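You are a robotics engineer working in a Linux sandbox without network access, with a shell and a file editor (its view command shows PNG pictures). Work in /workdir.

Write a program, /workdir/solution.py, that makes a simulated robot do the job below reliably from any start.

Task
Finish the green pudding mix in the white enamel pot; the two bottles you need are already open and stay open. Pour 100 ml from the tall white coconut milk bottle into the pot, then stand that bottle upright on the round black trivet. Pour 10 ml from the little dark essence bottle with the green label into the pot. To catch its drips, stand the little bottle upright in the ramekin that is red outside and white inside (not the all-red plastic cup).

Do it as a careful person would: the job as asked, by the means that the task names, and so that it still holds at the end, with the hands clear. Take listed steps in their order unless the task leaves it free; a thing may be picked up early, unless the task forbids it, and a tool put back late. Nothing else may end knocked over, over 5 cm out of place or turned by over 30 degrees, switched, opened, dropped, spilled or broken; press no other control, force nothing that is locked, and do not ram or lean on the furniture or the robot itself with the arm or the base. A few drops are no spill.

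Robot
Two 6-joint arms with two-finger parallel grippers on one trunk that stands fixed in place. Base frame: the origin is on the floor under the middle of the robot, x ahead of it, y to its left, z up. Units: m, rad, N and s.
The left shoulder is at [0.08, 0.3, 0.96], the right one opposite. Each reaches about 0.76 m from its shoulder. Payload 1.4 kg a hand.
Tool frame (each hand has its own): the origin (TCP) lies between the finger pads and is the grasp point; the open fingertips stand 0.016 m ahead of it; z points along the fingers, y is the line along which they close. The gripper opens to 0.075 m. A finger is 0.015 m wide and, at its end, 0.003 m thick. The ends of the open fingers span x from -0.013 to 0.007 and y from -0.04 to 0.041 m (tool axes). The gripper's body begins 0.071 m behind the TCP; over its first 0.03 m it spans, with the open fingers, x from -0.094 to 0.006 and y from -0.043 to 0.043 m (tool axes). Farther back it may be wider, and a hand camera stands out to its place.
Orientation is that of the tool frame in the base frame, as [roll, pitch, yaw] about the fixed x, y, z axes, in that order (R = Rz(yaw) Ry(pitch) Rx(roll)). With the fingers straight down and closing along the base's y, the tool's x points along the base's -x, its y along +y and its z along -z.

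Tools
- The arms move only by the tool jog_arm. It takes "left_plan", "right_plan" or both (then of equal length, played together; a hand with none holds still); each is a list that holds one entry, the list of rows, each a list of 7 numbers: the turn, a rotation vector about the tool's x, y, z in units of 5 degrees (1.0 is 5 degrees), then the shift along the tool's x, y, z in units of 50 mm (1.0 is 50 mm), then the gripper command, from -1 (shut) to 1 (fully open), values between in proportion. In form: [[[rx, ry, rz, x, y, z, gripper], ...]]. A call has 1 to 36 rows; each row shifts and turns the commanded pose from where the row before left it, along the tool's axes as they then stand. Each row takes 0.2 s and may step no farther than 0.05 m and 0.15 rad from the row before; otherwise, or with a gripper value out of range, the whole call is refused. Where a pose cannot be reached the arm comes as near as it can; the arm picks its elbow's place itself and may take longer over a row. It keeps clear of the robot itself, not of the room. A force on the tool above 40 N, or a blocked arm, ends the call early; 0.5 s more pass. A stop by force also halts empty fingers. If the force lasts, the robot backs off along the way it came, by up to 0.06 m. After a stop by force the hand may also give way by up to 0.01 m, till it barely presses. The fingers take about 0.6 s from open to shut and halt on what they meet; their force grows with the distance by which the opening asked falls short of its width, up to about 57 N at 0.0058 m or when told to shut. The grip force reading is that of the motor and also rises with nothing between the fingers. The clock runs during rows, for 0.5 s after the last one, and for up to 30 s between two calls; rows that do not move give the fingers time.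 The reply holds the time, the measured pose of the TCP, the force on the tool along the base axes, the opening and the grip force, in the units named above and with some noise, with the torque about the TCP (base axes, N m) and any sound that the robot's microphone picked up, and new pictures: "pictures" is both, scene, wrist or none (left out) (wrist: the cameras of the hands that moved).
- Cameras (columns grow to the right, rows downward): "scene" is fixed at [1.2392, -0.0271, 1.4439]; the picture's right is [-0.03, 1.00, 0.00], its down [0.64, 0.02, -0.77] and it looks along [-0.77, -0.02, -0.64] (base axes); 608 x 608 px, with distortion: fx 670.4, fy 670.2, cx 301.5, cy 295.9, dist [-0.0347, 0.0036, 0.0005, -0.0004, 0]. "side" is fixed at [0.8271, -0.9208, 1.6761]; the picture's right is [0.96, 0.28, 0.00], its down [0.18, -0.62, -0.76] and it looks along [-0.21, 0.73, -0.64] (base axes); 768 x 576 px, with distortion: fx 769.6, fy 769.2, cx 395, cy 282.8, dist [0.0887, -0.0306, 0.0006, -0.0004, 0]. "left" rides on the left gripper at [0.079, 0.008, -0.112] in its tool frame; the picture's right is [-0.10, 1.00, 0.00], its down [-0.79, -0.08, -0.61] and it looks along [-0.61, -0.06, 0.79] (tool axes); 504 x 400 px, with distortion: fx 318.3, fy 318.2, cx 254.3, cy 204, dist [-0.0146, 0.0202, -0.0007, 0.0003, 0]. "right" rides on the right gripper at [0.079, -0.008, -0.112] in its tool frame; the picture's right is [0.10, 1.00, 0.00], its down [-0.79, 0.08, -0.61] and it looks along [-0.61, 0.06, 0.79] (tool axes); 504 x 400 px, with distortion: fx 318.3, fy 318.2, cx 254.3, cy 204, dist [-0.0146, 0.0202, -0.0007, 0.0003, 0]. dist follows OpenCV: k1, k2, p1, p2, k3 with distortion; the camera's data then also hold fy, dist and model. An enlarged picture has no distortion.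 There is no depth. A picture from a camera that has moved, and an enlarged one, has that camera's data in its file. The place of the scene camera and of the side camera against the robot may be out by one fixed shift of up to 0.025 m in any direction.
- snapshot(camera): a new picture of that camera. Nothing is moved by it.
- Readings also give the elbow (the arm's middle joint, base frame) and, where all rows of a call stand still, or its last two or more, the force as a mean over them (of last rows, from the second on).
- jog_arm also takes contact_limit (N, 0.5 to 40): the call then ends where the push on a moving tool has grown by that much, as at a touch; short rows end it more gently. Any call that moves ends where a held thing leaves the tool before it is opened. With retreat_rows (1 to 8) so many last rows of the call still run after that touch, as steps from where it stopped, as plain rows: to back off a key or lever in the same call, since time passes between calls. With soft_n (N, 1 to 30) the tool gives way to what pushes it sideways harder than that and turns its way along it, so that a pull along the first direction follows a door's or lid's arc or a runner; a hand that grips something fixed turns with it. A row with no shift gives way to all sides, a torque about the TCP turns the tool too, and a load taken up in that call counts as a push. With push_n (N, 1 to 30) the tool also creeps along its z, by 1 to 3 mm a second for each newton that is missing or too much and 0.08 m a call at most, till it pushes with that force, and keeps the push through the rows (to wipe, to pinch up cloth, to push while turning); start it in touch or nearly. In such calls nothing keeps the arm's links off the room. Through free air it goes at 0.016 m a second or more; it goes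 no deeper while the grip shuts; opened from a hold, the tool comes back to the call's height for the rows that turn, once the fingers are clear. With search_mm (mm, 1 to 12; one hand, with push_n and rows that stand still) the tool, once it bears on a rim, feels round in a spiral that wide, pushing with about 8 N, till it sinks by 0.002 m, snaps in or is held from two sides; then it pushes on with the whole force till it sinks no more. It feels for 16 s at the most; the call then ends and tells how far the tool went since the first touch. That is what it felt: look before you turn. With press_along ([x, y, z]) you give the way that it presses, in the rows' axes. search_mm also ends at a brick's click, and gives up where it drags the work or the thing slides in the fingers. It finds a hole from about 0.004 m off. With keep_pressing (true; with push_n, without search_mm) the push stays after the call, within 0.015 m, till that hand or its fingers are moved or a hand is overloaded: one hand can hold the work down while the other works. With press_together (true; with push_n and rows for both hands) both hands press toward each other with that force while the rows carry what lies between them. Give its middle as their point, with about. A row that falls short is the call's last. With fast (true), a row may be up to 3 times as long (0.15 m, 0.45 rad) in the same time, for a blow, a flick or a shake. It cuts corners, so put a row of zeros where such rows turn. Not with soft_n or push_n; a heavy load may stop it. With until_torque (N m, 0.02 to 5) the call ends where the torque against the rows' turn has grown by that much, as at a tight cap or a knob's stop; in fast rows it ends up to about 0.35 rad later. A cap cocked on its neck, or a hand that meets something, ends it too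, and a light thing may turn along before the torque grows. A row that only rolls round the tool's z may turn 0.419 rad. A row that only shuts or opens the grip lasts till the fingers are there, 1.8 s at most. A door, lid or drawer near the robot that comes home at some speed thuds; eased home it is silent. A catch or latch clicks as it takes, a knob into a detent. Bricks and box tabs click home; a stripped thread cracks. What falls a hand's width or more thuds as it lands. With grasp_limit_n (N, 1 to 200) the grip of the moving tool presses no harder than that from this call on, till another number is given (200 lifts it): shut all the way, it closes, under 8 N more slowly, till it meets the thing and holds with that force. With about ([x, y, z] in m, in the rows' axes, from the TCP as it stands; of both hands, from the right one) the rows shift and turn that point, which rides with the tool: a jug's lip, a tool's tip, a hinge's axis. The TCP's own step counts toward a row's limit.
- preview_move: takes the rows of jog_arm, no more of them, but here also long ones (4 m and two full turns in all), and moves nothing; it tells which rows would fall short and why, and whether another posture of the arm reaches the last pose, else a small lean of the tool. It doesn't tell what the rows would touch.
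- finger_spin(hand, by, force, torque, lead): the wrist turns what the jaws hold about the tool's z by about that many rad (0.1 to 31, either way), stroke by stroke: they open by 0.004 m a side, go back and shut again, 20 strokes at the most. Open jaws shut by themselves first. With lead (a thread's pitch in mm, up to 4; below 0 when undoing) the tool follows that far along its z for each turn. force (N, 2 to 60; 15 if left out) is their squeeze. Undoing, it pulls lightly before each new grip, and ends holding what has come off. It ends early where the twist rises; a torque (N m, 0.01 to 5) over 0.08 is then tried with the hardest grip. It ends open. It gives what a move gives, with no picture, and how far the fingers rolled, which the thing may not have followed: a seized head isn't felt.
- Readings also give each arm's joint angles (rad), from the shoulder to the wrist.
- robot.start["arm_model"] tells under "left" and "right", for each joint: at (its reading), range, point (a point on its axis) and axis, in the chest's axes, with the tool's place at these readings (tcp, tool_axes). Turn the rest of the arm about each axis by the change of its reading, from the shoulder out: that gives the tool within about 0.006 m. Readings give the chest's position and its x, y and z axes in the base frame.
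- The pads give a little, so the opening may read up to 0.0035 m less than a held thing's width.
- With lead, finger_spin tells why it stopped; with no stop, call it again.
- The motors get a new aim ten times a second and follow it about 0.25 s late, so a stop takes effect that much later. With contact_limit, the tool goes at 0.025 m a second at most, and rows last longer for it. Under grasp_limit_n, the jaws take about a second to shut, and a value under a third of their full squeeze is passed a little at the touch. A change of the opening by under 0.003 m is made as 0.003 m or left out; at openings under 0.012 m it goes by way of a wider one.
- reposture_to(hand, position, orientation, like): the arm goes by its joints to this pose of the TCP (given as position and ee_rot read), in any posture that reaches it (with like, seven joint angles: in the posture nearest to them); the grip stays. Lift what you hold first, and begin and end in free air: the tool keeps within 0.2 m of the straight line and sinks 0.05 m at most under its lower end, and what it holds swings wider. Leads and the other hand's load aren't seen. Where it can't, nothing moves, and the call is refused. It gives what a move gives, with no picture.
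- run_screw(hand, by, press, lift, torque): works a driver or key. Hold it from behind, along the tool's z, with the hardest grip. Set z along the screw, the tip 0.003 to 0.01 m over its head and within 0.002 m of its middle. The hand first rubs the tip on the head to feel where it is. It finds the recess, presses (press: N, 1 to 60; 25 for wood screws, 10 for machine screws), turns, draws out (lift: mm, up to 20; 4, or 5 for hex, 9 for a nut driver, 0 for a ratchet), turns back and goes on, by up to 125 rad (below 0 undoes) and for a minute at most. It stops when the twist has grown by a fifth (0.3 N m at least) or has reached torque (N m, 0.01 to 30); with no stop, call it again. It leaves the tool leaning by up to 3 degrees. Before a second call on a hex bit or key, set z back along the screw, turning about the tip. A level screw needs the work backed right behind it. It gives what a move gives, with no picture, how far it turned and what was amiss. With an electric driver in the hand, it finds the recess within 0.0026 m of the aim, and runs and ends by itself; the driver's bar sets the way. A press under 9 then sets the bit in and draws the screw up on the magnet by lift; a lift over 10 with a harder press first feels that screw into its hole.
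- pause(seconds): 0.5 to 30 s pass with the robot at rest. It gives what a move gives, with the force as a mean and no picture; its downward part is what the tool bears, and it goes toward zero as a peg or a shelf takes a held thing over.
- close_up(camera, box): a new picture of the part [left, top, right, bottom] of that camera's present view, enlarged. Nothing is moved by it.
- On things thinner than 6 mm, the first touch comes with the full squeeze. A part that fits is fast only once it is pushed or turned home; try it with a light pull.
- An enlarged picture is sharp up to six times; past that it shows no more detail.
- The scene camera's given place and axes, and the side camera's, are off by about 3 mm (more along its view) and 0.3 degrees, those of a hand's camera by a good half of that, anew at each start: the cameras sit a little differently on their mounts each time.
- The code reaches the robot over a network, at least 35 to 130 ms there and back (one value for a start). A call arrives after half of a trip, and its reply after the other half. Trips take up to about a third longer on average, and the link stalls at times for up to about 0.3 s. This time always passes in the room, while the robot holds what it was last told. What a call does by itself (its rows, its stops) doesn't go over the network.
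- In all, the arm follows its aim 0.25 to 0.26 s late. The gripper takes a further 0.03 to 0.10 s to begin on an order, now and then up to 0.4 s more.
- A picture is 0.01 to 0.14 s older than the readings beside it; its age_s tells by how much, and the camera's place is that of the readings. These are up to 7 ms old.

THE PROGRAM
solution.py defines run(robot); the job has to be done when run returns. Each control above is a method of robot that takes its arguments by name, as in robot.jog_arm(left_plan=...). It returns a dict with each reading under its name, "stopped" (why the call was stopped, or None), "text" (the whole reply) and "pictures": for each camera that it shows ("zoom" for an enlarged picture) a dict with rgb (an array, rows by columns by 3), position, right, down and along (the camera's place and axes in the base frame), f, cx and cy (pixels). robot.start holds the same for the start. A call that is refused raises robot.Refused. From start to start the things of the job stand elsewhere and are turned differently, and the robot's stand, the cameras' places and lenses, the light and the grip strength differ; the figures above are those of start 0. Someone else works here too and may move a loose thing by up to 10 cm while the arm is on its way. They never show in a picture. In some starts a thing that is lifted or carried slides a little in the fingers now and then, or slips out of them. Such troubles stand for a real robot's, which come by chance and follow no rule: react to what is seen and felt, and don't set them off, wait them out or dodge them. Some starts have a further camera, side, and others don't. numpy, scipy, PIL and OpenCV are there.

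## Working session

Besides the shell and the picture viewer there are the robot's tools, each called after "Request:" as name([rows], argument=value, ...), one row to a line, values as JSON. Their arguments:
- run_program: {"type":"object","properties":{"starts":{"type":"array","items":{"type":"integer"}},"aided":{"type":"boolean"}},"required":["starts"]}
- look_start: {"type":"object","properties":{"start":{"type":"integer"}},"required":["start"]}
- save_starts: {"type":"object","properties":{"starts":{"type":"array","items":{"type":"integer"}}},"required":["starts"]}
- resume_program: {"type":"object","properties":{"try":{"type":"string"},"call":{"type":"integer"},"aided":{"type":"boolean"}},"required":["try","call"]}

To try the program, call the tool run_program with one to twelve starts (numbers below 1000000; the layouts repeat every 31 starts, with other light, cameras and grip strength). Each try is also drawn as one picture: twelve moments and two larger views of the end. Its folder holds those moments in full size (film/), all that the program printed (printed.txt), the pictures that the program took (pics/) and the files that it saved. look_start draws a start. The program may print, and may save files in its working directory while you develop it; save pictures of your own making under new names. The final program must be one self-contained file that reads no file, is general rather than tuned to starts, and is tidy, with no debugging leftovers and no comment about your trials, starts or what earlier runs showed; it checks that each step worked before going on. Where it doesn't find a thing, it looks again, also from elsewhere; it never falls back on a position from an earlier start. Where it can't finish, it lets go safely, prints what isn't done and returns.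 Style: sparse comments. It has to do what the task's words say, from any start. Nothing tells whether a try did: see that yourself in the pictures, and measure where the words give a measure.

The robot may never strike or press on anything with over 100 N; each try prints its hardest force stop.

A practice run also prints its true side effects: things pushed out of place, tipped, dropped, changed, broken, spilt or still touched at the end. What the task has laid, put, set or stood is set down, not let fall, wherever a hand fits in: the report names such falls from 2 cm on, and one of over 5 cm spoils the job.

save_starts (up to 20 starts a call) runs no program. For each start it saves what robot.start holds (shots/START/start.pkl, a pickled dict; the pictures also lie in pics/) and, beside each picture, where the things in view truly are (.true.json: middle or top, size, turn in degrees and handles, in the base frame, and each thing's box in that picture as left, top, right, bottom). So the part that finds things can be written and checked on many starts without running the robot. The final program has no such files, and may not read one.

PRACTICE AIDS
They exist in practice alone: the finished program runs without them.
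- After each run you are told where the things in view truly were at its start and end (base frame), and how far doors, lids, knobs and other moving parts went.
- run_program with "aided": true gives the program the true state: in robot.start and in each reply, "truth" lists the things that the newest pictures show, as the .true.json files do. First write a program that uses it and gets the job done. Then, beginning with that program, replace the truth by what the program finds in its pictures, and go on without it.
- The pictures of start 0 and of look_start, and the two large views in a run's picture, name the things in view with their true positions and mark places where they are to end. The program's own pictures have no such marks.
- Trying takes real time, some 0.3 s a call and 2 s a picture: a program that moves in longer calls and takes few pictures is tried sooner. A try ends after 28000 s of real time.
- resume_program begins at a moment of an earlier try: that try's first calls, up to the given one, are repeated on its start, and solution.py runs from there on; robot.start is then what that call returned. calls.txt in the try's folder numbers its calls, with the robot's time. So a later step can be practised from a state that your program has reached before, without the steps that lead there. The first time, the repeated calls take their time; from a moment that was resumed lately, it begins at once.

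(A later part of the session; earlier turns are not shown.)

Request:
run_program(starts=[212,213,214,215,216,217,218,219,220,221], aided=true)

```text
start 212: the program ran to its end; ended at 407 s after 292 calls; force stops 0; side effects: none; picture: runs/036_start212/film.png
truly, at the start (base frame, m): coconut milk bottle middle [0.757, -0.134, 0.859], turned -45.0 degrees; enamel pot middle [0.722, 0.099, 0.806], turned -45.0 degrees; trivet top [0.615, -0.233, 0.778], turned -45.0 degrees; pandan essence bottle middle [0.361, 0.008, 0.805], turned 152.0 degrees; ramekin middle [0.486, -0.139, 0.783], turned -124.0 degrees; fluted pudding mould middle [0.423, 0.338, 0.795], turned -45.0 degrees; gas knob middle [0.224, 0.421, 0.807], turned to 0.0 degrees (shut 0.0, open 170.0); cartridge cover middle [0.347, 0.533, 0.842], turned to -0.0 degrees (shut 0.0, open 120.0); cartridge lock middle [0.366, 0.525, 0.798], slid to 0.0 (shut 0.0, open 0.01); trivet middle [0.615, -0.233, 0.769], turned -45.0 degrees; lid middle [0.622, 0.297, 0.767], turned -45.0 degrees; banana slice middle [0.567, 0.448, 0.768], turned -167.0 degrees; banana slice middle [0.547, 0.477, 0.768], turned -150.0 degrees; banana slice middle [0.601, 0.439, 0.768], turned -178.0 degrees; banana slice middle [0.58, 0.482, 0.768], turned -141.0 degrees; banana slice middle [0.55, 0.512, 0.768], turned 125.0 degrees
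truly, at the end (base frame, m): coconut milk bottle middle [0.619, -0.235, 0.877], turned -24.0 degrees; enamel pot middle [0.722, 0.099, 0.806], turned -45.0 degrees; trivet top [0.615, -0.233, 0.778], turned -45.0 degrees; pandan essence bottle middle [0.488, -0.14, 0.813], turned 151.0 degrees; ramekin middle [0.486, -0.138, 0.783], turned -123.0 degrees; cartridge cover middle [0.347, 0.533, 0.842], turned to -0.0 degrees (shut 0.0, open 120.0); gas knob middle [0.224, 0.421, 0.807], turned to 0.0 degrees (shut 0.0, open 170.0); cartridge lock middle [0.366, 0.525, 0.798], slid to 0.0 (shut 0.0, open 0.01); table gas stove middle [0.233, 0.608, 0.816], turned -45.0 degrees; fluted pudding mould middle [0.423, 0.338, 0.795], turned -45.0 degrees; banana slice middle [0.547, 0.477, 0.768], turned -150.0 degrees; banana slice middle [0.55, 0.512, 0.768], turned 125.0 degrees; banana slice middle [0.567, 0.448, 0.768], turned -167.0 degrees; banana slice middle [0.575, 0.536, 0.768], turned 68.0 degrees; banana slice middle [0.58, 0.482, 0.768], turned -141.0 degrees; plate for the banana slices middle [0.596, 0.49, 0.77], turned -45.0 degrees
truly, parts that move: gas knob turns from 0 (shut) to 170 (open) degrees: 0 at the start, 0 to 0 on the way, 0 at the end; cartridge cover turns from 0 (shut) to 120 (open) degrees: -0 at the start, -0 to -0 on the way, -0 at the end; cartridge lock slides from 0 (shut) to 10 (open) mm: 0 at the start, 0 to 0 on the way, 0 at the end
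ALL 9.78 95:19.09 100:21.90 105:22.93 105:22.96
Measured: 98.1 of 100 ml poured from the milk bottle
Measured: 9.8 of 10 ml poured from the essence bottle

start 213: the program ran to its end; ended at 391 s after 303 calls; force stops 0; side effects: none; picture: runs/036_start213/film.png
truly, at the start (base frame, m): coconut milk bottle middle [0.757, -0.134, 0.859], turned -45.0 degrees; enamel pot middle [0.683, 0.064, 0.806], turned -153.0 degrees; trivet top [0.704, -0.295, 0.778], turned 40.0 degrees; pandan essence bottle middle [0.395, 0.124, 0.805], turned -44.0 degrees; ramekin middle [0.452, -0.039, 0.783], turned -103.0 degrees; fluted pudding mould middle [0.423, 0.338, 0.795], turned -45.0 degrees; gas knob middle [0.224, 0.421, 0.807], turned to 0.0 degrees (shut 0.0, open 170.0); cartridge cover middle [0.347, 0.533, 0.842], turned to -0.0 degrees (shut 0.0, open 120.0); cartridge lock middle [0.366, 0.525, 0.798], slid to 0.0 (shut 0.0, open 0.01); lid middle [0.622, 0.297, 0.767], turned -45.0 degrees; banana slice middle [0.567, 0.448, 0.768], turned -167.0 degrees; gas cartridge middle [0.33, 0.528, 0.807], turned -45.0 degrees; banana slice middle [0.547, 0.477, 0.768], turned -150.0 degrees; banana slice middle [0.601, 0.439, 0.768], turned -178.0 degrees; banana slice middle [0.58, 0.482, 0.768], turned -141.0 degrees; banana slice middle [0.55, 0.512, 0.768], turned 125.0 degrees
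truly, at the end (base frame, m): coconut milk bottle middle [0.709, -0.295, 0.877], turned -59.0 degrees; enamel pot middle [0.683, 0.064, 0.806], turned -153.0 degrees; pandan essence bottle middle [0.454, -0.039, 0.813], turned -56.0 degrees; ramekin middle [0.452, -0.038, 0.783], turned -102.0 degrees; cartridge cover middle [0.347, 0.533, 0.842], turned to -0.0 degrees (shut 0.0, open 120.0); gas cartridge middle [0.33, 0.528, 0.807], turned -45.0 degrees; gas knob middle [0.224, 0.421, 0.807], turned to 0.0 degrees (shut 0.0, open 170.0); cartridge lock middle [0.366, 0.525, 0.798], slid to 0.0 (shut 0.0, open 0.01); table gas stove middle [0.233, 0.608, 0.816], turned -45.0 degrees; fluted pudding mould middle [0.423, 0.338, 0.795], turned -45.0 degrees; banana slice middle [0.547, 0.477, 0.768], turned -150.0 degrees; banana slice middle [0.55, 0.512, 0.768], turned 125.0 degrees; banana slice middle [0.567, 0.448, 0.768], turned -167.0 degrees; banana slice middle [0.575, 0.536, 0.768], turned 68.0 degrees; banana slice middle [0.58, 0.482, 0.768], turned -141.0 degrees; plate for the banana slices middle [0.596, 0.49, 0.77], turned -45.0 degrees
truly, parts that move: gas knob turns from 0 (shut) to 170 (open) degrees: 0 at the start, 0 to 0 on the way, 0 at the end; cartridge cover turns from 0 (shut) to 120 (open) degrees: -0 at the start, -0 to -0 on the way, -0 at the end; cartridge lock slides from 0 (shut) to 10 (open) mm: 0 at the start, 0 to 0 on the way, 0 at the end; agar box flap turns from 0 (shut) to 150 (open) degrees: -0 at the start, -0 to -0 on the way, -0 at the end
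ALL 9.73 95:17.02 100:21.49 102:21.82 102:21.84
Measured: 98.3 of 100 ml poured from the milk bottle
Measured: 9.7 of 10 ml poured from the essence bottle

start 214: the program ran to its end; ended at 644 s after 358 calls; force stops 0; side effects: none; picture: runs/036_start214/film.png
truly, at the start (base frame, m): coconut milk bottle middle [0.686, -0.064, 0.859], turned -45.0 degrees; enamel pot middle [0.614, 0.157, 0.806], turned -28.0 degrees; trivet top [0.571, -0.177, 0.778], turned 63.0 degrees; pandan essence bottle middle [0.298, 0.063, 0.805], turned 10.0 degrees; ramekin middle [0.433, 0.019, 0.783], turned -151.0 degrees; fluted pudding mould middle [0.352, 0.409, 0.795], turned -45.0 degrees; lid middle [0.552, 0.368, 0.767], turned -45.0 degrees; trivet middle [0.571, -0.177, 0.769], turned 63.0 degrees; banana slice middle [0.496, 0.519, 0.768], turned -167.0 degrees; banana slice middle [0.53, 0.51, 0.768], turned -178.0 degrees; banana slice middle [0.476, 0.548, 0.768], turned -150.0 degrees; banana slice middle [0.509, 0.553, 0.768], turned -141.0 degrees; banana slice middle [0.561, 0.525, 0.768], turned 141.0 degrees; banana slice middle [0.54, 0.55, 0.768], turned -117.0 degrees; plate for the banana slices middle [0.525, 0.561, 0.77], turned -45.0 degrees; banana slice middle [0.479, 0.582, 0.768], turned 125.0 degrees
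truly, at the end (base frame, m): coconut milk bottle middle [0.572, -0.172, 0.877], turned -63.0 degrees; enamel pot middle [0.614, 0.157, 0.806], turned -28.0 degrees; trivet top [0.571, -0.177, 0.778], turned 63.0 degrees; pandan essence bottle middle [0.431, 0.026, 0.813], turned -14.0 degrees; ramekin middle [0.432, 0.019, 0.783], turned -148.0 degrees; cartridge cover middle [0.276, 0.604, 0.842], turned to -0.0 degrees (shut 0.0, open 120.0); cartridge lock middle [0.296, 0.596, 0.798], slid to 0.0 (shut 0.0, open 0.01); gas knob middle [0.154, 0.492, 0.807], turned to 0.0 degrees (shut 0.0, open 170.0); fluted pudding mould middle [0.352, 0.409, 0.795], turned -45.0 degrees; banana slice middle [0.476, 0.548, 0.768], turned -150.0 degrees; banana slice middle [0.496, 0.519, 0.768], turned -167.0 degrees; banana slice middle [0.479, 0.582, 0.768], turned 125.0 degrees; table gas stove middle [0.163, 0.679, 0.816], turned -45.0 degrees; banana slice middle [0.509, 0.553, 0.768], turned -141.0 degrees; banana slice middle [0.53, 0.51, 0.768], turned -178.0 degrees; banana slice middle [0.504, 0.607, 0.768], turned 68.0 degrees
truly, parts that move: cartridge cover turns from 0 (shut) to 120 (open) degrees: -0 at the start, -0 to -0 on the way, -0 at the end; gas knob turns from 0 (shut) to 170 (open) degrees: 0 at the start, 0 to 0 on the way, 0 at the end; cartridge lock slides from 0 (shut) to 10 (open) mm: 0 at the start, 0 to 0 on the way, 0 at the end; agar box flap turns from 0 (shut) to 150 (open) degrees: -0 at the start, -0 to -0 on the way, -0 at the end
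side hidden
ALL 9.91 95:14.53 100:20.03 103:21.05 103:21.00
Measured: 98.1 of 100 ml poured from the milk bottle
Measured: 9.9 of 10 ml poured from the essence bottle

start 215: the program ran to its end; ended at 93 s after 66 calls; force stops 0; side effects: none; picture: runs/036_start215/film.png
truly, at the start (base frame, m): coconut milk bottle middle [0.47, -0.1, 0.859], turned -131.0 degrees; enamel pot middle [0.7, -0.121, 0.806], turned -135.0 degrees; trivet top [0.403, 0.042, 0.778], turned -142.0 degrees; pandan essence bottle middle [0.602, 0.046, 0.805], turned -148.0 degrees; ramekin middle [0.547, 0.257, 0.783], turned -103.0 degrees; ladle middle [0.36, -0.312, 0.802], turned -146.0 degrees; spoon middle [0.438, -0.368, 0.769], turned -135.0 degrees; lid middle [0.552, -0.269, 0.768], turned -135.0 degrees; measuring jug middle [0.535, -0.472, 0.832], turned -125.0 degrees; trivet middle [0.403, 0.042, 0.769], turned -142.0 degrees; kitchen scale middle [0.216, -0.548, 0.769], turned -135.0 degrees; kitchen scale tare button middle [0.116, -0.526, 0.779], slid to -0.0 (shut 0.0, open 0.002); red pudding cup middle [0.696, -0.537, 0.783], turned -101.0 degrees; dial middle [0.506, -0.675, 0.808], turned to 0.0 degrees (shut 0.0, open 355.0); kitchen timer middle [0.506, -0.675, 0.777], turned -135.0 degrees; whisk middle [0.82, -0.222, 0.784], turned -137.0 degrees
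truly, at the end (base frame, m): coconut milk bottle middle [0.456, -0.1, 0.859], turned -132.0 degrees; enamel pot middle [0.7, -0.121, 0.806], turned -135.0 degrees; trivet top [0.403, 0.042, 0.778], turned -142.0 degrees; pandan essence bottle middle [0.602, 0.046, 0.805], turned -148.0 degrees; ramekin middle [0.547, 0.257, 0.783], turned -103.0 degrees; kitchen scale middle [0.216, -0.548, 0.769], turned -135.0 degrees; ladle middle [0.36, -0.312, 0.802], turned -146.0 degrees; kitchen scale tare button middle [0.116, -0.526, 0.779], slid to -0.0 (shut 0.0, open 0.002); spoon middle [0.438, -0.368, 0.769], turned -135.0 degrees; measuring jug middle [0.535, -0.472, 0.832], turned -125.0 degrees; dial middle [0.506, -0.675, 0.808], turned to 0.0 degrees (shut 0.0, open 355.0); kitchen timer middle [0.506, -0.675, 0.777], turned -135.0 degrees; lid middle [0.654, -0.718, 0.961], turned -135.0 degrees
truly, parts that move: kitchen scale tare button slides from 0 (shut) to 2 (open) mm: -0 at the start, -0 to -0 on the way, -0 at the end; dial turns from 0 (shut) to 355 (open) degrees: 0 at the start, 0 to 0 on the way, 0 at the end; agar box flap turns from 0 (shut) to 150 (open) degrees: -0 at the start, -0 to -0 on the way, -0 at the end
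Stopped: the controller broke the call off; the robot may have moved
Not done: about 0.0 of 100 ml poured from the milk bottle
Not done: the milk bottle is not seen standing at the trivet
Not done: about 0.0 of 10 ml poured from the essence bottle
Not done: the essence bottle is not seen standing at the ramekin

start 216: the program ran to its end; ended at 412 s after 233 calls; force stops 0; side effects: none; picture: runs/036_start216/film.png
truly, at the start (base frame, m): coconut milk bottle middle [0.721, -0.099, 0.859], turned -45.0 degrees; enamel pot middle [0.664, 0.094, 0.806], turned 39.0 degrees; trivet top [0.596, -0.235, 0.778], turned -26.0 degrees; pandan essence bottle middle [0.344, 0.19, 0.805], turned -163.0 degrees; ramekin middle [0.424, -0.038, 0.783], turned -20.0 degrees; fluted pudding mould middle [0.387, 0.373, 0.795], turned -45.0 degrees; lid middle [0.587, 0.332, 0.767], turned -45.0 degrees; trivet middle [0.596, -0.235, 0.769], turned -26.0 degrees; banana slice middle [0.531, 0.484, 0.768], turned -167.0 degrees; gas knob middle [0.189, 0.456, 0.807], turned to 0.0 degrees (shut 0.0, open 170.0); banana slice middle [0.511, 0.512, 0.768], turned -150.0 degrees; banana slice middle [0.565, 0.475, 0.768], turned -178.0 degrees; cartridge lock middle [0.331, 0.56, 0.798], slid to 0.0 (shut 0.0, open 0.01); cartridge cover middle [0.312, 0.569, 0.842], turned to -0.0 degrees (shut 0.0, open 120.0); banana slice middle [0.544, 0.518, 0.768], turned -141.0 degrees; banana slice middle [0.515, 0.547, 0.768], turned 125.0 degrees
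truly, at the end (base frame, m): coconut milk bottle middle [0.601, -0.235, 0.877], turned -40.0 degrees; enamel pot middle [0.664, 0.094, 0.806], turned 39.0 degrees; trivet top [0.596, -0.235, 0.778], turned -26.0 degrees; pandan essence bottle middle [0.425, -0.031, 0.813], turned 173.0 degrees; ramekin middle [0.424, -0.038, 0.783], turned -20.0 degrees; cartridge cover middle [0.312, 0.569, 0.842], turned to -0.0 degrees (shut 0.0, open 120.0); gas knob middle [0.189, 0.456, 0.807], turned to 0.0 degrees (shut 0.0, open 170.0); cartridge lock middle [0.331, 0.56, 0.798], slid to 0.0 (shut 0.0, open 0.01); fluted pudding mould middle [0.387, 0.373, 0.795], turned -45.0 degrees; table gas stove middle [0.198, 0.643, 0.816], turned -45.0 degrees; banana slice middle [0.511, 0.512, 0.768], turned -150.0 degrees; banana slice middle [0.515, 0.547, 0.768], turned 125.0 degrees; banana slice middle [0.531, 0.484, 0.768], turned -167.0 degrees; banana slice middle [0.544, 0.518, 0.768], turned -141.0 degrees; banana slice middle [0.539, 0.572, 0.768], turned 68.0 degrees; plate for the banana slices middle [0.561, 0.525, 0.77], turned -45.0 degrees
truly, parts that move: gas knob turns from 0 (shut) to 170 (open) degrees: 0 at the start, 0 to 0 on the way, 0 at the end; cartridge lock slides from 0 (shut) to 10 (open) mm: 0 at the start, 0 to 0 on the way, 0 at the end; cartridge cover turns from 0 (shut) to 120 (open) degrees: -0 at the start, -0 to -0 on the way, -0 at the end; agar box flap turns from 0 (shut) to 150 (open) degrees: -0 at the start, -0 to -0 on the way, -0 at the end
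side hidden
ALL 9.94 95:13.89 100:19.62 104:20.94 104:21.71
Measured: 98.0 of 100 ml poured from the milk bottle
Measured: 9.9 of 10 ml poured from the essence bottle

start 217: the program ran to its end; ended at 548 s after 318 calls; force stops 0; side effects: none; picture: runs/036_start217/film.png
truly, at the start (base frame, m): coconut milk bottle middle [0.706, -0.119, 0.859], turned -64.0 degrees; enamel pot middle [0.722, 0.099, 0.806], turned -45.0 degrees; trivet top [0.63, -0.282, 0.778], turned 121.0 degrees; pandan essence bottle middle [0.375, 0.162, 0.805], turned 10.0 degrees; ramekin middle [0.477, -0.008, 0.783], turned -29.0 degrees; fluted pudding mould middle [0.423, 0.338, 0.795], turned -45.0 degrees; gas knob middle [0.224, 0.421, 0.807], turned to 0.0 degrees (shut 0.0, open 170.0); cartridge cover middle [0.347, 0.533, 0.842], turned to -0.0 degrees (shut 0.0, open 120.0); cartridge lock middle [0.366, 0.525, 0.798], slid to 0.0 (shut 0.0, open 0.01); lid middle [0.622, 0.297, 0.767], turned -45.0 degrees; trivet middle [0.63, -0.282, 0.769], turned 121.0 degrees; banana slice middle [0.567, 0.448, 0.768], turned -167.0 degrees; banana slice middle [0.547, 0.477, 0.768], turned -150.0 degrees; banana slice middle [0.601, 0.439, 0.768], turned -178.0 degrees; banana slice middle [0.58, 0.482, 0.768], turned -141.0 degrees; banana slice middle [0.55, 0.512, 0.768], turned 125.0 degrees
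truly, at the end (base frame, m): coconut milk bottle middle [0.63, -0.278, 0.877], turned -73.0 degrees; enamel pot middle [0.722, 0.099, 0.806], turned -45.0 degrees; trivet top [0.63, -0.282, 0.778], turned 121.0 degrees; pandan essence bottle middle [0.471, -0.001, 0.813], turned -8.0 degrees; ramekin middle [0.476, -0.008, 0.783], turned -27.0 degrees; cartridge cover middle [0.347, 0.533, 0.842], turned to -0.0 degrees (shut 0.0, open 120.0); gas knob middle [0.224, 0.421, 0.807], turned to 0.0 degrees (shut 0.0, open 170.0); cartridge lock middle [0.366, 0.525, 0.798], slid to 0.0 (shut 0.0, open 0.01); table gas stove middle [0.233, 0.608, 0.816], turned -45.0 degrees; fluted pudding mould middle [0.423, 0.338, 0.795], turned -45.0 degrees; banana slice middle [0.547, 0.477, 0.768], turned -150.0 degrees; banana slice middle [0.55, 0.512, 0.768], turned 125.0 degrees; banana slice middle [0.567, 0.448, 0.768], turned -167.0 degrees; banana slice middle [0.575, 0.536, 0.768], turned 68.0 degrees; banana slice middle [0.58, 0.482, 0.768], turned -141.0 degrees; plate for the banana slices middle [0.596, 0.49, 0.77], turned -45.0 degrees
truly, parts that move: gas knob turns from 0 (shut) to 170 (open) degrees: 0 at the start, 0 to 0 on the way, 0 at the end; cartridge cover turns from 0 (shut) to 120 (open) degrees: -0 at the start, -0 to -0 on the way, -0 at the end; cartridge lock slides from 0 (shut) to 10 (open) mm: 0 at the start, 0 to 0 on the way, 0 at the end; agar box flap turns from 0 (shut) to 150 (open) degrees: -0 at the start, -0 to -0 on the way, -0 at the end
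side hidden
ALL 9.51 95:11.32 99:16.99 100:17.92 100:18.01
Measured: 97.8 of 100 ml poured from the milk bottle
Measured: 9.5 of 10 ml poured from the essence bottle

start 218: the program ran to its end; ended at 458 s after 326 calls; force stops 0; side effects: none; picture: runs/036_start218/film.png
truly, at the start (base frame, m): coconut milk bottle middle [0.721, -0.028, 0.859], turned -45.0 degrees; enamel pot middle [0.655, 0.188, 0.806], turned -59.0 degrees; trivet top [0.655, -0.216, 0.778], turned -127.0 degrees; pandan essence bottle middle [0.337, 0.264, 0.805], turned 165.0 degrees; ramekin middle [0.373, 0.137, 0.783], turned -1.0 degrees; fluted pudding mould middle [0.387, 0.444, 0.795], turned -45.0 degrees; lid middle [0.587, 0.403, 0.767], turned -45.0 degrees; trivet middle [0.655, -0.216, 0.769], turned -127.0 degrees; banana slice middle [0.531, 0.554, 0.768], turned -167.0 degrees; gas knob middle [0.189, 0.527, 0.807], turned to 0.0 degrees (shut 0.0, open 170.0); banana slice middle [0.565, 0.545, 0.768], turned -178.0 degrees; banana slice middle [0.511, 0.583, 0.768], turned -150.0 degrees; banana slice middle [0.544, 0.588, 0.768], turned -141.0 degrees; banana slice middle [0.597, 0.56, 0.768], turned 141.0 degrees; cartridge lock middle [0.331, 0.631, 0.798], slid to 0.0 (shut 0.0, open 0.01); cartridge cover middle [0.312, 0.64, 0.842], turned to -0.0 degrees (shut 0.0, open 120.0)
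truly, at the end (base frame, m): coconut milk bottle middle [0.656, -0.213, 0.877], turned -65.0 degrees; enamel pot middle [0.655, 0.188, 0.806], turned -59.0 degrees; pandan essence bottle middle [0.369, 0.146, 0.813], turned 132.0 degrees; ramekin middle [0.369, 0.135, 0.783], turned 4.0 degrees; cartridge cover middle [0.312, 0.64, 0.842], turned to -0.0 degrees (shut 0.0, open 120.0); gas knob middle [0.189, 0.527, 0.807], turned to 0.0 degrees (shut 0.0, open 170.0); gas cartridge middle [0.295, 0.634, 0.807], turned -45.0 degrees; fluted pudding mould middle [0.387, 0.444, 0.795], turned -45.0 degrees; cartridge lock middle [0.331, 0.631, 0.798], slid to 0.0 (shut 0.0, open 0.01); table gas stove middle [0.198, 0.714, 0.816], turned -45.0 degrees; banana slice middle [0.511, 0.583, 0.768], turned -150.0 degrees; banana slice middle [0.531, 0.554, 0.768], turned -167.0 degrees; banana slice middle [0.515, 0.618, 0.768], turned 125.0 degrees; banana slice middle [0.544, 0.588, 0.768], turned -141.0 degrees; banana slice middle [0.565, 0.545, 0.768], turned -178.0 degrees; banana slice middle [0.539, 0.642, 0.768], turned 68.0 degrees
truly, parts that move: gas knob turns from 0 (shut) to 170 (open) degrees: 0 at the start, 0 to 0 on the way, 0 at the end; cartridge lock slides from 0 (shut) to 10 (open) mm: 0 at the start, 0 to 0 on the way, 0 at the end; cartridge cover turns from 0 (shut) to 120 (open) degrees: -0 at the start, -0 to -0 on the way, -0 at the end; agar box flap turns from 0 (shut) to 150 (open) degrees: -0 at the start, -0 to -0 on the way, -0 at the end
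ALL 9.51 95:13.16 100:18.65 104:20.62 104:20.77
Measured: 99.9 of 100 ml poured from the milk bottle
Measured: 9.5 of 10 ml poured from the essence bottle

start 219: the program ran to its end; ended at 412 s after 238 calls; force stops 0; side effects: none; picture: runs/036_start219/film.png
truly, at the start (base frame, m): coconut milk bottle middle [0.757, -0.064, 0.859], turned -45.0 degrees; enamel pot middle [0.678, 0.172, 0.806], turned -34.0 degrees; trivet top [0.581, -0.134, 0.778], turned 150.0 degrees; pandan essence bottle middle [0.362, 0.086, 0.805], turned 113.0 degrees; ramekin middle [0.389, -0.035, 0.783], turned 59.0 degrees; fluted pudding mould middle [0.423, 0.409, 0.795], turned -45.0 degrees; lid middle [0.622, 0.368, 0.767], turned -45.0 degrees; gas knob middle [0.224, 0.492, 0.807], turned to 0.0 degrees (shut 0.0, open 170.0); trivet middle [0.581, -0.134, 0.769], turned 150.0 degrees; banana slice middle [0.567, 0.519, 0.768], turned -167.0 degrees; cartridge lock middle [0.366, 0.596, 0.798], slid to 0.0 (shut 0.0, open 0.01); cartridge cover middle [0.347, 0.604, 0.842], turned to -0.0 degrees (shut 0.0, open 120.0); banana slice middle [0.547, 0.548, 0.768], turned -150.0 degrees; banana slice middle [0.601, 0.51, 0.768], turned -178.0 degrees; banana slice middle [0.58, 0.553, 0.768], turned -141.0 degrees; banana slice middle [0.55, 0.582, 0.768], turned 125.0 degrees
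truly, at the end (base frame, m): coconut milk bottle middle [0.583, -0.134, 0.877], turned -47.0 degrees; enamel pot middle [0.678, 0.172, 0.806], turned -34.0 degrees; trivet top [0.581, -0.134, 0.778], turned 150.0 degrees; pandan essence bottle middle [0.382, -0.037, 0.813], turned 108.0 degrees; ramekin middle [0.386, -0.035, 0.783], turned 56.0 degrees; cartridge cover middle [0.347, 0.604, 0.842], turned to -0.0 degrees (shut 0.0, open 120.0); gas knob middle [0.224, 0.492, 0.807], turned to 0.0 degrees (shut 0.0, open 170.0); cartridge lock middle [0.366, 0.596, 0.798], slid to 0.0 (shut 0.0, open 0.01); fluted pudding mould middle [0.423, 0.409, 0.795], turned -45.0 degrees; table gas stove middle [0.233, 0.679, 0.816], turned -45.0 degrees; banana slice middle [0.547, 0.548, 0.768], turned -150.0 degrees; banana slice middle [0.55, 0.582, 0.768], turned 125.0 degrees; banana slice middle [0.567, 0.519, 0.768], turned -167.0 degrees; banana slice middle [0.58, 0.553, 0.768], turned -141.0 degrees; banana slice middle [0.575, 0.607, 0.768], turned 68.0 degrees; banana slice middle [0.601, 0.51, 0.768], turned -178.0 degrees
truly, parts that move: gas knob turns from 0 (shut) to 170 (open) degrees: 0 at the start, 0 to 0 on the way, 0 at the end; cartridge lock slides from 0 (shut) to 10 (open) mm: 0 at the start, 0 to 0 on the way, 0 at the end; cartridge cover turns from 0 (shut) to 120 (open) degrees: -0 at the start, -0 to -0 on the way, -0 at the end; agar box flap turns from 0 (shut) to 150 (open) degrees: -0 at the start, -0 to -0 on the way, -0 at the end
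side hidden
ALL 9.66 95:15.73 100:20.41 103:20.60 103:21.66
Measured: 99.7 of 100 ml poured from the milk bottle
Measured: 9.7 of 10 ml poured from the essence bottle

start 220: the program ran to its end; ended at 472 s after 369 calls; force stops 0; side effects: none; picture: runs/036_start220/film.png
truly, at the start (base frame, m): coconut milk bottle middle [0.721, -0.099, 0.859], turned -45.0 degrees; enamel pot middle [0.631, 0.112, 0.806], turned 40.0 degrees; trivet top [0.559, -0.22, 0.778], turned 54.0 degrees; pandan essence bottle middle [0.39, 0.093, 0.805], turned 65.0 degrees; ramekin middle [0.322, -0.011, 0.783], turned 69.0 degrees; fluted pudding mould middle [0.387, 0.373, 0.795], turned -45.0 degrees; trivet middle [0.559, -0.22, 0.769], turned 54.0 degrees; lid middle [0.587, 0.332, 0.767], turned -45.0 degrees; banana slice middle [0.531, 0.484, 0.768], turned -167.0 degrees; banana slice middle [0.511, 0.512, 0.768], turned -150.0 degrees; banana slice middle [0.565, 0.475, 0.768], turned -178.0 degrees; gas knob middle [0.189, 0.456, 0.807], turned to 0.0 degrees (shut 0.0, open 170.0); cartridge lock middle [0.331, 0.56, 0.798], slid to 0.0 (shut 0.0, open 0.01); cartridge cover middle [0.312, 0.569, 0.842], turned to -0.0 degrees (shut 0.0, open 120.0); banana slice middle [0.544, 0.518, 0.768], turned -141.0 degrees; banana slice middle [0.515, 0.547, 0.768], turned 125.0 degrees
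truly, at the end (base frame, m): coconut milk bottle middle [0.556, -0.215, 0.877], turned -35.0 degrees; enamel pot middle [0.631, 0.112, 0.806], turned 40.0 degrees; trivet top [0.559, -0.22, 0.778], turned 54.0 degrees; pandan essence bottle middle [0.324, -0.012, 0.813], turned 42.0 degrees; ramekin middle [0.322, -0.011, 0.783], turned 69.0 degrees; cartridge cover middle [0.312, 0.569, 0.842], turned to -0.0 degrees (shut 0.0, open 120.0); gas knob middle [0.189, 0.456, 0.807], turned to 0.0 degrees (shut 0.0, open 170.0); cartridge lock middle [0.331, 0.56, 0.798], slid to 0.0 (shut 0.0, open 0.01); fluted pudding mould middle [0.387, 0.373, 0.795], turned -45.0 degrees; table gas stove middle [0.198, 0.643, 0.816], turned -45.0 degrees; banana slice middle [0.511, 0.512, 0.768], turned -150.0 degrees; banana slice middle [0.515, 0.547, 0.768], turned 125.0 degrees; banana slice middle [0.531, 0.484, 0.768], turned -167.0 degrees; banana slice middle [0.544, 0.518, 0.768], turned -141.0 degrees; banana slice middle [0.539, 0.572, 0.768], turned 68.0 degrees; plate for the banana slices middle [0.561, 0.525, 0.77], turned -45.0 degrees
truly, parts that move: gas knob turns from 0 (shut) to 170 (open) degrees: 0 at the start, 0 to 0 on the way, 0 at the end; cartridge lock slides from 0 (shut) to 10 (open) mm: 0 at the start, 0 to 0 on the way, 0 at the end; cartridge cover turns from 0 (shut) to 120 (open) degrees: -0 at the start, -0 to -0 on the way, -0 at the end; agar box flap turns from 0 (shut) to 150 (open) degrees: -0 at the start, -0 to -0 on the way, -0 at the end
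ALL 10.47 95:17.17 100:21.35 104:22.39 104:22.41
Measured: 97.6 of 100 ml poured from the milk bottle
Measured: 10.5 of 10 ml poured from the essence bottle

start 221: the program ran to its end; ended at 461 s after 342 calls; force stops 0; side effects: none; picture: runs/036_start221/film.png
truly, at the start (base frame, m): coconut milk bottle middle [0.649, 0.023, 0.859], turned 47.0 degrees; enamel pot middle [0.722, 0.17, 0.806], turned -45.0 degrees; trivet top [0.636, -0.214, 0.778], turned 39.0 degrees; pandan essence bottle middle [0.385, 0.114, 0.805], turned 153.0 degrees; ramekin middle [0.476, -0.011, 0.783], turned -136.0 degrees; fluted pudding mould middle [0.423, 0.409, 0.795], turned -45.0 degrees; lid middle [0.622, 0.368, 0.767], turned -45.0 degrees; gas knob middle [0.224, 0.492, 0.807], turned to 0.0 degrees (shut 0.0, open 170.0); trivet middle [0.636, -0.214, 0.769], turned 39.0 degrees; banana slice middle [0.567, 0.519, 0.768], turned -167.0 degrees; cartridge lock middle [0.366, 0.596, 0.798], slid to 0.0 (shut 0.0, open 0.01); cartridge cover middle [0.347, 0.604, 0.842], turned to -0.0 degrees (shut 0.0, open 120.0); banana slice middle [0.547, 0.548, 0.768], turned -150.0 degrees; banana slice middle [0.601, 0.51, 0.768], turned -178.0 degrees; gas cartridge middle [0.33, 0.599, 0.807], turned -45.0 degrees; banana slice middle [0.58, 0.553, 0.768], turned -141.0 degrees
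truly, at the end (base frame, m): coconut milk bottle middle [0.638, -0.209, 0.877], turned 19.0 degrees; enamel pot middle [0.722, 0.17, 0.806], turned -45.0 degrees; trivet top [0.636, -0.214, 0.778], turned 39.0 degrees; pandan essence bottle middle [0.478, -0.012, 0.813], turned 146.0 degrees; ramekin middle [0.476, -0.011, 0.783], turned -136.0 degrees; cartridge cover middle [0.347, 0.604, 0.842], turned to -0.0 degrees (shut 0.0, open 120.0); gas knob middle [0.224, 0.492, 0.807], turned to 0.0 degrees (shut 0.0, open 170.0); gas cartridge middle [0.33, 0.599, 0.807], turned -45.0 degrees; cartridge lock middle [0.366, 0.596, 0.798], slid to 0.0 (shut 0.0, open 0.01); fluted pudding mould middle [0.423, 0.409, 0.795], turned -45.0 degrees; table gas stove middle [0.233, 0.679, 0.816], turned -45.0 degrees; banana slice middle [0.547, 0.548, 0.768], turned -150.0 degrees; banana slice middle [0.55, 0.582, 0.768], turned 125.0 degrees; banana slice middle [0.567, 0.519, 0.768], turned -167.0 degrees; banana slice middle [0.58, 0.553, 0.768], turned -141.0 degrees; banana slice middle [0.575, 0.607, 0.768], turned 68.0 degrees
truly, parts that move: gas knob turns from 0 (shut) to 170 (open) degrees: 0 at the start, 0 to 0 on the way, 0 at the end; cartridge lock slides from 0 (shut) to 10 (open) mm: 0 at the start, 0 to 0 on the way, 0 at the end; cartridge cover turns from 0 (shut) to 120 (open) degrees: -0 at the start, -0 to -0 on the way, -0 at the end; agar box flap turns from 0 (shut) to 150 (open) degrees: -0 at the start, -0 to -0 on the way, -0 at the end; agar box flap turns from 0 (shut) to 150 (open) degrees: -0 at the start, -0 to -0 on the way, -0 at the end; agar box flap turns from 0 (shut) to 150 (open) degrees: 110 at the start, 110 to 110 on the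 way, 110 at the end
ALL 9.53 95:17.79 100:20.92 102:21.48 101:21.47
Measured: 97.6 of 100 ml poured from the milk bottle
Measured: 9.5 of 10 ml poured from the essence bottle
```

```bash
cd /workdir; ls; ls src dev runs | head -150; wc -l src/*; tail -40 runs/036_start215/log.txt; tail -8 runs/036_start215/calls.txt
```

```text
dev
pics
runs
shots
solution.py
src
start0
dev:
build.sh
cal.py
cal2.py
cams.pkl
cams.py
clr.py
e1.py
e2.py
e3.py
e4.py
e5.py
e6.py
e7.py
e8.py
ess.pkl
exp_base.py
fake.py
final_032.py
fits.pkl
g1.py
g2.py
g3.py
g4.py
g5.py
g6.py
g7.py
g8.py
h.py
kin.py
m.png
model.py
mont.py
o1.out
o1.py
p1.out
p1.py
p2.py
p2a.out
p2b.out
plot.py
pulses.pkl
s1.py
scene_m0.png
scene_m1.png
scene_m2.png
scene_m3.png
src_028
src_029
src_031
strips.pkl
sum.py
t.py
t1.py
t2.py
t3.py
t4.py
t5.py
u.py
v.py
w.py
wrap.py
x_all.py
x_block.py
x_cal.py
x_calA.py
x_calB.py
x_drop.py
x_ess.py
x_half.py
x_hand.py
x_noside.py
x_settle.py

runs:
003_start0
004_start0
005_start0
006_start0
007_start0
007_start14
008_start0
008_start11
008_start13
008_start18
008_start2
008_start20
008_start26
008_start3
008_start7
008_start9
009_start0
009_start12
009_start5
010_start5
011_start0
011_start13
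011_start14
011_start3
011_start7
012_start13
012_start14
012_start7
013_start14
014_start1
014_start10
014_start12
014_start14
014_start22
014_start23
014_start4
014_start7
015_start12
016_start12
017_start12
018_start0
018_start1
018_start10
018_start12
018_start13
018_start14
018_start15
018_start23
019_start11
019_start16
019_start17
019_start18
019_start19
019_start2
019_start20
019_start3
019_start5
019_start6
019_start8
019_start9
020_start16
020_start3
020_start9
021_start16
021_start3
021_start9
022_start11
022_start19
022_start2
022_start3
022_start6
023_start11
023_start19
023_start2
023_start3
  129 src/a_kin.py
  229 src/b_see.py
  256 src/c_arm.py
  155 src/d_room.py
  116 src/e_plan.py
  119 src/f_gauge.py
  347 src/g_job.py
 1351 total
[32 41s p26] held lifted milk bottle centre err(tool) [ -9.1   5.6 -13.5] tilt 0 0.3 w 0.0666
[34 41s p28]   cand pot [('1.17', 0.693, -0.137), ('0.19', 0.716, -0.098), ('0.17', 0.754, -0.145)]
[34 41s p28] find pot True [ 0.693 -0.138  0.76 ] err [10.4  0.   0. ] handle 45.0 45.0
[34 41s p28] pour plan [ 0.148  0.774  1.514 -0.409  1.633 -1.139] cost 0.38 hidden 0.30 mouth [ -5.  -29.2 230.7]
[35 46s p28]   follow r {} lag 27.0 p [ 0.708 -0.251  0.947] err [-1.9  2.6  3.9] dq [  5.1 -12.6   5.7   5.4   3.8   9.8] trim [-1.8  7.8 -6.9 -4.6  2.  -5.5] q3 1.52
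[36 48s p28]   follow r {} lag 27.1 p [ 0.709 -0.255  0.952] err [ 0.2 -1.7 -0.1] dq [-2.   0.7 -2.   3.1  2.2 -1.8] trim [ 0.2  7.8 -6.9 -4.6 -0.2 -3.7] q3 1.52
[37 50s p28]   follow r {'free': False} lag 27.2 p [ 0.708 -0.253  0.946] err [ 0.2 -0.4 -1.1] dq [-0.8  2.1 -1.5  2.9 -1.2 -6. ] trim [ 0.2  7.8 -6.9 -4.6 -0.2 -3.7] q3 1.52
[38 50s p29] track milk True [-0.2  0.4  0.2 -0.2  0.3] match 0.89
[40 50s p31]   cand pot [('0.73', 0.693, -0.138), ('0.16', 0.761, -0.135), ('0.13', 0.726, -0.093)]
[40 50s p31] find pot True [ 0.693 -0.138  0.76 ] err [10.4  0.   0. ] handle 45.0 45.0
[41 50s p32]   window scene 12 44.4 0.6
[42 50s p33]   window scene 12 44.9 0.6
[43 50s p34]   window scene 12 44.3 1.0
[44 50s p35]   window side 12 43.0 0.7
[45 50s p36]   window side 2 32.2 inf
[46 50s p37]   window side 0 32.2 inf
[46 50s p37] GAUGE set 4
[47 56s p37]   follow r {'pace': 0.7, 'wait': 2.0, 'mass': np.float64(0.2765082358027251)} lag 29.9 p [ 0.713 -0.257  0.96 ] err [-0.  -1.1 -2.6] dq [-2.3  3.2  0.6  2.1 -2.6 -6.5] trim [ 2.5  7.8 -6.9 -4.6  2.4  2.8] q3 1.52
[47 56s p37] roll 81.6 -> 81.91
[48 61s p37]   follow r {'wait': 2.4, 'free': False} lag 29.2 p [ 0.708 -0.254  0.944] err [-0.3 -0.1 -3.2] dq [ 0.2  4.4 -1.   3.4  2.   5.4] trim [ 2.5  7.8 -6.9 -4.6  2.4  2.8] q3 1.52
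[49 62s p38] track milk True [ 0.1  0.5  0.2 -0.3  0.4] match 0.89
[50 62s p39]   window scene 12 44.4 0.7
[51 62s p40]   window scene 12 44.9 0.6
[52 62s p41]   window scene 12 44.3 1.0
[53 62s p42]   window side 12 43.0 0.7
[53 62s p42] GAUGE 0.03 +- 0.12
[54 72s p42]   follow r {} lag 30.0 p [ 0.472 -0.097  0.912] err [-9.8  2.5 -5.9] dq [  4.2 -30.7 -12.6 112.7 -14.2  49. ] trim [ -1.7  30.    5.7 -30.   16.6 -30. ] q3 2.42
[55 73s p43] track milk True [-0.3  0.3  0.1  0.  -0.1] match 0.89
[56 73s p44] held hover milk bottle centre err(tool) [ -8.7   3.6 -13.2] tilt 5 5.3 w 0.0666
[57 76s p44]   follow r {'free': False, 'pace': 0.5} lag 32.6 p [ 0.465 -0.106  0.846] err [-16.2  -6.4 -13. ] dq [  5.3 -31.9  38.1  68.4  12.3  18.6] trim [ -1.7  30.    5.7 -30.   16.6 -30. ] q3 2.51
[58 76s p45] track milk True [-0.3  0.2 -0.   0.1 -0.2] match 0.90
[59 80s p45]   follow r {'free': False, 'pace': 0.12, 'mass': 0.0} lag 18.2 p [ 0.469 -0.101  0.844] err [-12.6  -1.    1.7] dq [ 15.9 -50.3  38.9  38.9  21.   17. ] trim [ -1.7  30.    5.7 -30.   16.6 -30. ] q3 2.51
[60 82s p45]   follow r {'free': False, 'pace': 0.12, 'mass': 0.0} lag 22.1 p [ 0.47  -0.098  0.843] err [-11.1   1.4   8.4] dq [ 19.2 -55.5  41.6  16.1  19.7  12.4] trim [ -1.7  30.    5.7 -30.   16.6 -30. ] q3 2.51
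[61 84s p45]   follow r {'free': False, 'pace': 0.5} lag 19.8 p [ 0.468 -0.1    0.843] err [-13.1   0.    2. ] dq [ 17.5 -42.3  44.1  14.5  17.1  12.1] trim [ -1.7  30.    5.7 -30.   16.6 -30. ] q3 2.52
[62 85s p45] opening 0.075 0.0749
[63 87s p45]   follow r {'pace': 0.4} lag 18.2 p [ 0.407 -0.123  0.837] err [-18.9  -3.6  -7.6] dq [ 15.6 -66.1  33.7 109.8  10.9  24. ] trim [-17.2  30.  -28.  -30.    5.7 -30. ] q3 2.73
[64 88s p45]   follow r {} lag 17.4 p [ 0.39  -0.138  0.881] err [-5.  -3.5 -0.2] dq [ -5.6 -51.  -29.8 143.5  -3.2  14.2] trim [-11.7  30.    1.8 -30.    8.9 -30. ] q3 2.72
[64 88s p45] set_down True droop -13.4
[64 88s p45] PUT BACK
[65 93s p45]   follow r {} lag 3.4 p [ 0.286 -0.497  1.051] err [  3.5 -10.3   0.9] dq [  23.9  106.  -106.3   79.8   65.3  -43.3] trim [-30.  -30.    1.8 -30.  -30.   13.3] q3 1.93
58 76.3 s jog_arm
59 79.9 s jog_arm
60 82.3 s jog_arm
61 83.6 s jog_arm
62 85.0 s jog_arm
63 87.2 s jog_arm
64 88.5 s jog_arm
65 92.6 s jog_arm
```

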